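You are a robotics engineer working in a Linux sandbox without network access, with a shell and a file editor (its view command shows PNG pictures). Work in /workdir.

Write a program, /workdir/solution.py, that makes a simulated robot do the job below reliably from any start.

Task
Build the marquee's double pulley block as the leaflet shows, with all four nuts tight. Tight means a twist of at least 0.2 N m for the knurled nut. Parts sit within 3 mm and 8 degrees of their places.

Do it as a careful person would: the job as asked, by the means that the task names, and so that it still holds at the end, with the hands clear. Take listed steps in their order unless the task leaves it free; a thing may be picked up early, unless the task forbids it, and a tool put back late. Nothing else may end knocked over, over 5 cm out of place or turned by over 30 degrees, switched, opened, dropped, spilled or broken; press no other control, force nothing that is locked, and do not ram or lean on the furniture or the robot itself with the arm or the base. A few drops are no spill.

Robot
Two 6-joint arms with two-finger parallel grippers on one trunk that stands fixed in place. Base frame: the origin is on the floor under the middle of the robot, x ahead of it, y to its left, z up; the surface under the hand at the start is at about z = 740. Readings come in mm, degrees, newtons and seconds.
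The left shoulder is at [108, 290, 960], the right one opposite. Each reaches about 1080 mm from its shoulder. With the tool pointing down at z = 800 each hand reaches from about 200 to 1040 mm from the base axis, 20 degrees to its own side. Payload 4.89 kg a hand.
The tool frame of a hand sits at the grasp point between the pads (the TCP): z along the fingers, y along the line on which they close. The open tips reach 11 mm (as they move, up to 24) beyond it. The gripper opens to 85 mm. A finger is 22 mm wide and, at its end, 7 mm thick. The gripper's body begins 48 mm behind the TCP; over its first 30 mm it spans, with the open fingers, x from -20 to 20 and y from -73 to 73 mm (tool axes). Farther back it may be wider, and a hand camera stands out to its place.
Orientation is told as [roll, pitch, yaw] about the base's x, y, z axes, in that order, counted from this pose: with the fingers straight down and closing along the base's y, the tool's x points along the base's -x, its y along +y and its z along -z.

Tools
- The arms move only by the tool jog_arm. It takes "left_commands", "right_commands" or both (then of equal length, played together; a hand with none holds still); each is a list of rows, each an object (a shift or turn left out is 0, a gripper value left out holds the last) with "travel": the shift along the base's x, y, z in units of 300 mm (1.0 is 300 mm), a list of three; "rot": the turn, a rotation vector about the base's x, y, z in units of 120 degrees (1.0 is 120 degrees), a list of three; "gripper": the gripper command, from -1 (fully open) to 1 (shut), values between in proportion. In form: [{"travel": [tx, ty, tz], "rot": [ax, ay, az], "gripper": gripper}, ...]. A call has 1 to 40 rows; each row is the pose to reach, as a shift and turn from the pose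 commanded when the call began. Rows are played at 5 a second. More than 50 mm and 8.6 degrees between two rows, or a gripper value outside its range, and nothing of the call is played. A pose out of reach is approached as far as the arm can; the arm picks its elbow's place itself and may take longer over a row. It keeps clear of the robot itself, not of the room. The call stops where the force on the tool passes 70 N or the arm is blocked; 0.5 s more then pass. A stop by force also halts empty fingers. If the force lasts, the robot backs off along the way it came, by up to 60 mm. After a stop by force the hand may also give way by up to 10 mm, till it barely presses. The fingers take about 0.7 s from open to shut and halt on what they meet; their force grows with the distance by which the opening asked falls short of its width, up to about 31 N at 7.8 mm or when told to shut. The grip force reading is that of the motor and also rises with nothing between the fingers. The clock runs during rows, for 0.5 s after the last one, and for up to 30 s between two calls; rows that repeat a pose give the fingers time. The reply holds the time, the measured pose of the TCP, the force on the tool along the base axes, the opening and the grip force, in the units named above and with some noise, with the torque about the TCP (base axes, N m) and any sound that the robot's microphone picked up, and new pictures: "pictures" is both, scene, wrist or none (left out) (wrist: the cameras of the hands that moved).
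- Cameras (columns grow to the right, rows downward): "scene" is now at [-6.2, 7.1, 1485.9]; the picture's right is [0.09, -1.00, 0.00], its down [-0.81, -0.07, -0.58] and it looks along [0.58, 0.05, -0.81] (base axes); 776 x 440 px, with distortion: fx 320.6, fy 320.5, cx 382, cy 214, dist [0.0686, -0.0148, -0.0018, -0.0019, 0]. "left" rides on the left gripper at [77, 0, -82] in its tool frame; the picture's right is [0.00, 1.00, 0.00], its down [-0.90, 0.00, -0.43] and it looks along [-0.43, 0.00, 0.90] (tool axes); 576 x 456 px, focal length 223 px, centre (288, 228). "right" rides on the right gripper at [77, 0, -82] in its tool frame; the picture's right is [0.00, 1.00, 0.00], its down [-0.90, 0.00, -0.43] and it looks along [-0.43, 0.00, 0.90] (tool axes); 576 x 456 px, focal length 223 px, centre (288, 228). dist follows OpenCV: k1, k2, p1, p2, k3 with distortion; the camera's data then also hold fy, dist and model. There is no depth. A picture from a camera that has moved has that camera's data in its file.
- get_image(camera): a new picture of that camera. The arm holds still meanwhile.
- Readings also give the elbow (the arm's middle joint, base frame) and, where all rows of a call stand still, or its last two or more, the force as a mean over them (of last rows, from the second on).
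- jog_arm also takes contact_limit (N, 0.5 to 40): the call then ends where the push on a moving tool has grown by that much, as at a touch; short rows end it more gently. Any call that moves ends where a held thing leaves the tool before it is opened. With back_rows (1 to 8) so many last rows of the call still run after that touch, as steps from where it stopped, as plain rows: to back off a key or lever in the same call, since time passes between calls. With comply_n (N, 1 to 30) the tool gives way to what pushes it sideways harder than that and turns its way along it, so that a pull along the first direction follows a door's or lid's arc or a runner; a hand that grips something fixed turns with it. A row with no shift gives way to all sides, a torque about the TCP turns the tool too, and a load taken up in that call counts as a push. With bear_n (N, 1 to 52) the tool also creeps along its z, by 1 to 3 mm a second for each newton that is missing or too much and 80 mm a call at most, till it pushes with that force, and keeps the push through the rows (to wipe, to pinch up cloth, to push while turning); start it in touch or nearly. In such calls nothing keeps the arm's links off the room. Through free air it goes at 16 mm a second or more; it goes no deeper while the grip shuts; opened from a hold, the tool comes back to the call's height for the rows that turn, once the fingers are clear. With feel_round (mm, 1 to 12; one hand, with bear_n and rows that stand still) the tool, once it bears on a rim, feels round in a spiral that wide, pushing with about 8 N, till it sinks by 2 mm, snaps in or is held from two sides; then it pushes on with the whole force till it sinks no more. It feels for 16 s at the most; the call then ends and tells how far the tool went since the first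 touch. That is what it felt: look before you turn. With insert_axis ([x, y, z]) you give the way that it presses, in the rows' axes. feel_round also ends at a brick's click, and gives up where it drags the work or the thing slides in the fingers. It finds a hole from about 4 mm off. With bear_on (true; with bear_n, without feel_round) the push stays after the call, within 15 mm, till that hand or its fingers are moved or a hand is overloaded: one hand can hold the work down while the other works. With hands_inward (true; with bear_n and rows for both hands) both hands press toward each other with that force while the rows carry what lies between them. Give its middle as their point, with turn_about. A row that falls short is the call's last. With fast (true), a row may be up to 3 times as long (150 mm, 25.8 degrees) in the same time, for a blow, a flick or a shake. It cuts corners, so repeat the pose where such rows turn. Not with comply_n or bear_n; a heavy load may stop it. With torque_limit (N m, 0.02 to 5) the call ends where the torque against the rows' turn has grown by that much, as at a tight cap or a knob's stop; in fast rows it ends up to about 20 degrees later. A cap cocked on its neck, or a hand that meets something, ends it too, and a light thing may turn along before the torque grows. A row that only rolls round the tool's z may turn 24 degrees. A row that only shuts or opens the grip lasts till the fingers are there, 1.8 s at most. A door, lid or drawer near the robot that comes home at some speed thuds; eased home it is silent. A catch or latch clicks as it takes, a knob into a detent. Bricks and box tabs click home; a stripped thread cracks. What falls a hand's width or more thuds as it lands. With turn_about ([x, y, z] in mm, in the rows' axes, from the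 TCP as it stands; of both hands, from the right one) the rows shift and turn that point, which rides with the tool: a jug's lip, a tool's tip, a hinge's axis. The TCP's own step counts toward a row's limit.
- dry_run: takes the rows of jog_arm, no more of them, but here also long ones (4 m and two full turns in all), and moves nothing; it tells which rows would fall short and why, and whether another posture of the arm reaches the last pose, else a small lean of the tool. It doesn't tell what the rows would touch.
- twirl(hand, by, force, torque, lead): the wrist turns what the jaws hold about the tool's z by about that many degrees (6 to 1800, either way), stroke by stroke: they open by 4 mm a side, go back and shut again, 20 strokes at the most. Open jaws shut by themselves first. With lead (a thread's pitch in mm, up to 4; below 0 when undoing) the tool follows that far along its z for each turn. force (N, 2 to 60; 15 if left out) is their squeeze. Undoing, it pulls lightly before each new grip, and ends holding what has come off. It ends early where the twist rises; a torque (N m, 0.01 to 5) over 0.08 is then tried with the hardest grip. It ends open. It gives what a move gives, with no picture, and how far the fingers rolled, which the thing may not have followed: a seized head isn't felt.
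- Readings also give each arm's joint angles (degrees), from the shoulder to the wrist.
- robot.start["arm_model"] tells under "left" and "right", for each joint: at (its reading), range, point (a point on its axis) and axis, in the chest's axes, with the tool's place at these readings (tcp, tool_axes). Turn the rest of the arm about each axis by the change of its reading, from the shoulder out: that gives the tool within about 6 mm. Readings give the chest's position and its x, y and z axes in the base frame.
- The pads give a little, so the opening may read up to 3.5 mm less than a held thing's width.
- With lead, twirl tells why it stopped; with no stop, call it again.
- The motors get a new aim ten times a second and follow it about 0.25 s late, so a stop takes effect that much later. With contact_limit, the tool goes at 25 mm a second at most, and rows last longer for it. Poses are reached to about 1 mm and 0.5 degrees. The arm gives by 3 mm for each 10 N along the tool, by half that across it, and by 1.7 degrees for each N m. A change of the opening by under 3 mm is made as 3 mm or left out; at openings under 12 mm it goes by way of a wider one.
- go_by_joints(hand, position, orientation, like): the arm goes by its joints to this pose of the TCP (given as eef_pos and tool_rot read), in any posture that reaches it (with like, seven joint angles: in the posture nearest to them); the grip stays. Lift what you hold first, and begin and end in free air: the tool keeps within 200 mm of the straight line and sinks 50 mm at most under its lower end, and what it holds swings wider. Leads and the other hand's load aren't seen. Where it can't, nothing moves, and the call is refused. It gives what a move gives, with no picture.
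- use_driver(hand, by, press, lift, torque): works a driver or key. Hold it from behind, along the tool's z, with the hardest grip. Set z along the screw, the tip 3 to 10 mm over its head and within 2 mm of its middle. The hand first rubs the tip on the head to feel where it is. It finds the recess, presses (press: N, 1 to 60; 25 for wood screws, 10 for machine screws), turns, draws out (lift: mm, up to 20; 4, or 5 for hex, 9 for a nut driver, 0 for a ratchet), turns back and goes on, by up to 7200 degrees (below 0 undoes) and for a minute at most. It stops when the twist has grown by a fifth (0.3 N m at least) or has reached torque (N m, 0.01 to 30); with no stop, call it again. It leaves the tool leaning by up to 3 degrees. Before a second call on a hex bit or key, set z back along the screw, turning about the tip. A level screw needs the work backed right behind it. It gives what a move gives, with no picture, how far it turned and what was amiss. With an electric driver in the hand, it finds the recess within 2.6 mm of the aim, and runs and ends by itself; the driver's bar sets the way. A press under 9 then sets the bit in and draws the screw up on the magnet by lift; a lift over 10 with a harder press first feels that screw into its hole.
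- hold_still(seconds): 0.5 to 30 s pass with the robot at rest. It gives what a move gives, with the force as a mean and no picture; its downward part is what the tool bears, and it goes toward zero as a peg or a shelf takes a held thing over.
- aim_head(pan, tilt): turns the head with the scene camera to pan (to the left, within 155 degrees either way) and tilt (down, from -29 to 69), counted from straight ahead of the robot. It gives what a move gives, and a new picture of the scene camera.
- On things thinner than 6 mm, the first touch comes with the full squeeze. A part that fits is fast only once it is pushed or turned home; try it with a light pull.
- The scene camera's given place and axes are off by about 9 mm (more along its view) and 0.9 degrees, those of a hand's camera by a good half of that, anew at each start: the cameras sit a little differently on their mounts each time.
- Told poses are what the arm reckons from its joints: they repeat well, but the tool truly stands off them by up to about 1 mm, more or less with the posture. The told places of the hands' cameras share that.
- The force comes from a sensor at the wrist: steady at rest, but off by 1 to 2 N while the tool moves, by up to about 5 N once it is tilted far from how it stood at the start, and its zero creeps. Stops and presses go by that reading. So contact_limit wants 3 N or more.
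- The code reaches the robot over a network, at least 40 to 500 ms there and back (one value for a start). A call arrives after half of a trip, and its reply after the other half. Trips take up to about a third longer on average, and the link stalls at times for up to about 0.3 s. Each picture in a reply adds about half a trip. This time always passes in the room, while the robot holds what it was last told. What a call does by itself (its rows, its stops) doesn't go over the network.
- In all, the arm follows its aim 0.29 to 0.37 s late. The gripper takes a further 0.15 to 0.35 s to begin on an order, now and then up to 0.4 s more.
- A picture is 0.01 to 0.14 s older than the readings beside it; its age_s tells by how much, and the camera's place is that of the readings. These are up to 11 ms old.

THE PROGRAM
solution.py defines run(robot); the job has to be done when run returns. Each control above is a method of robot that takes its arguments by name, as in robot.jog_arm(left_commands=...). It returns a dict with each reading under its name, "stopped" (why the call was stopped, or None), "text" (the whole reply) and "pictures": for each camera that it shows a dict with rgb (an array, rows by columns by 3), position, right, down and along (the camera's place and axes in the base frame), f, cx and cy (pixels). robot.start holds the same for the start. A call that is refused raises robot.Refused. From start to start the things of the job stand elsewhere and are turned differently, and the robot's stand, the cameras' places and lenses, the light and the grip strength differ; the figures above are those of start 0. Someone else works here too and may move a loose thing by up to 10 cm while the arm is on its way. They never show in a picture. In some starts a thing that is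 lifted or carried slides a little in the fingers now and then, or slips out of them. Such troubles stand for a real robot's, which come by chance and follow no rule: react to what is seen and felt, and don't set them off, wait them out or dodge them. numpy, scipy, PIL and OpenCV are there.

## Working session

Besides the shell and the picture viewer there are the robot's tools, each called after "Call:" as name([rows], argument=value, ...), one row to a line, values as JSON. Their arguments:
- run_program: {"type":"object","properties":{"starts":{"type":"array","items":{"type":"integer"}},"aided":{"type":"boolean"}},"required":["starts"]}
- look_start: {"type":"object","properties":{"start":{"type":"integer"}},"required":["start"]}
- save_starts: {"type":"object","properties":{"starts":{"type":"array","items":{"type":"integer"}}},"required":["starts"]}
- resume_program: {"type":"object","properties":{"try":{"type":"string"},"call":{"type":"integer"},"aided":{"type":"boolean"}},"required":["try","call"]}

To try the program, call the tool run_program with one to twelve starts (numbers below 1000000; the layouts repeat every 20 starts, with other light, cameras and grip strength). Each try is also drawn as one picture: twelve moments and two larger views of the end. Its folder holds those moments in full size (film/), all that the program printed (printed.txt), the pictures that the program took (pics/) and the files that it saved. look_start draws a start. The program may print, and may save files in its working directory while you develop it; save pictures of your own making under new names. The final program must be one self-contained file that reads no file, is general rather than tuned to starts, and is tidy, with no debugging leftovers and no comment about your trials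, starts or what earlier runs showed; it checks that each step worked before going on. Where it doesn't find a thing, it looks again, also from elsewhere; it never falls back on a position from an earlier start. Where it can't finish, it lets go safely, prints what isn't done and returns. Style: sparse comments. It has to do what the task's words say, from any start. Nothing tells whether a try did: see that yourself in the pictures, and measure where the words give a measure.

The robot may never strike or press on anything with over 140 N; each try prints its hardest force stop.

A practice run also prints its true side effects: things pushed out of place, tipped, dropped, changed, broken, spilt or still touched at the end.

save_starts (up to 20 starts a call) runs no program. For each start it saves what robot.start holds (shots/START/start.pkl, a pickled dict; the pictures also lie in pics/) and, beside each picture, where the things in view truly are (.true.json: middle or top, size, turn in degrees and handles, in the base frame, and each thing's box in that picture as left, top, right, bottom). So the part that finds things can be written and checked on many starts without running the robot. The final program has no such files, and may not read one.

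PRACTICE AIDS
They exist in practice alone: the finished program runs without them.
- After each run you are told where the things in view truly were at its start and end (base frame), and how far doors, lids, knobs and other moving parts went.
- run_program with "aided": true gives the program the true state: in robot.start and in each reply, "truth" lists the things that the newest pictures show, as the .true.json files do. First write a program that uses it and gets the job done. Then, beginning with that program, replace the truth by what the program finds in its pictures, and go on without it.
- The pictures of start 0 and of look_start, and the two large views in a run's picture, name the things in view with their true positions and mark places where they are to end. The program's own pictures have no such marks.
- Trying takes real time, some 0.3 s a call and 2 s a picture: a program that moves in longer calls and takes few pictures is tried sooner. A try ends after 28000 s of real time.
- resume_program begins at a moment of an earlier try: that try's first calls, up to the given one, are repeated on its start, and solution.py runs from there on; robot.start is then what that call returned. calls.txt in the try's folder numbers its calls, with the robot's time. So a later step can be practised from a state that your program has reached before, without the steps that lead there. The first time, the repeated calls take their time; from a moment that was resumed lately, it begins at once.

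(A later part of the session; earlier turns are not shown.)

View /tmp/e2.png

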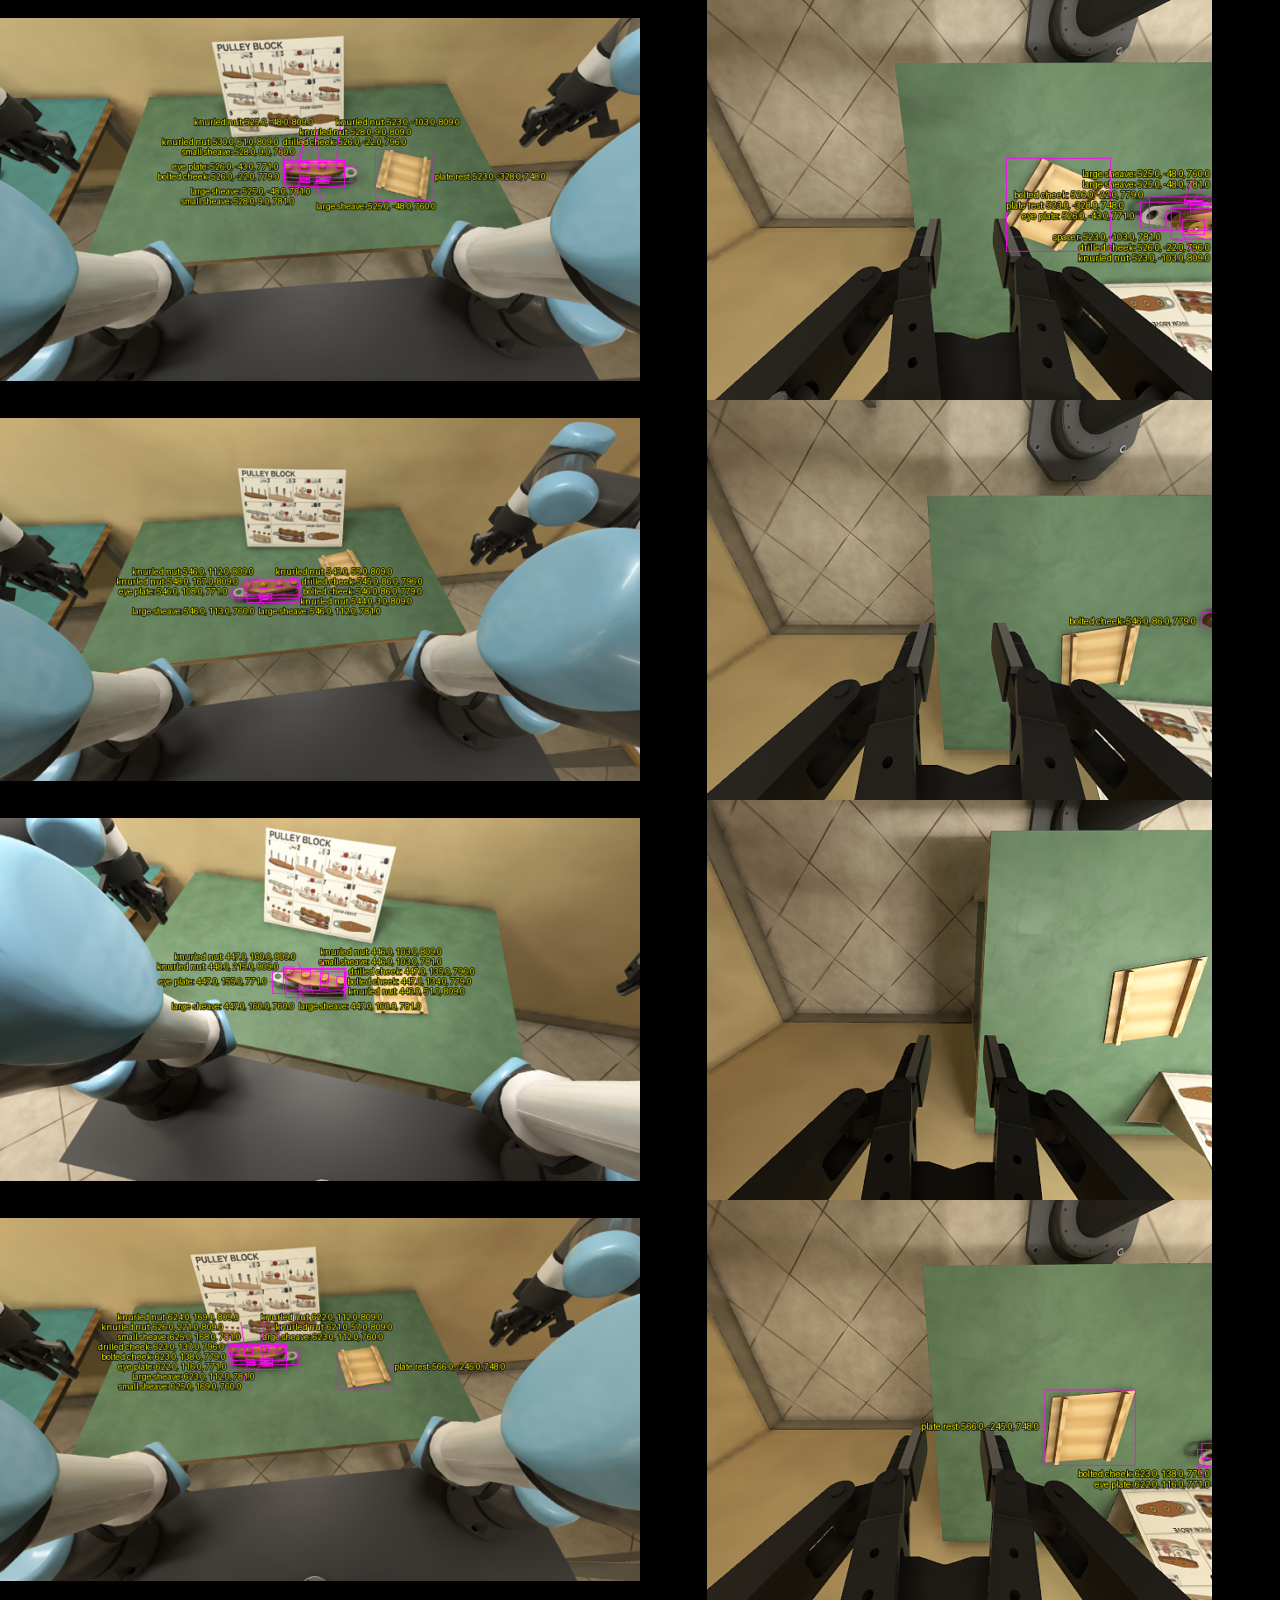

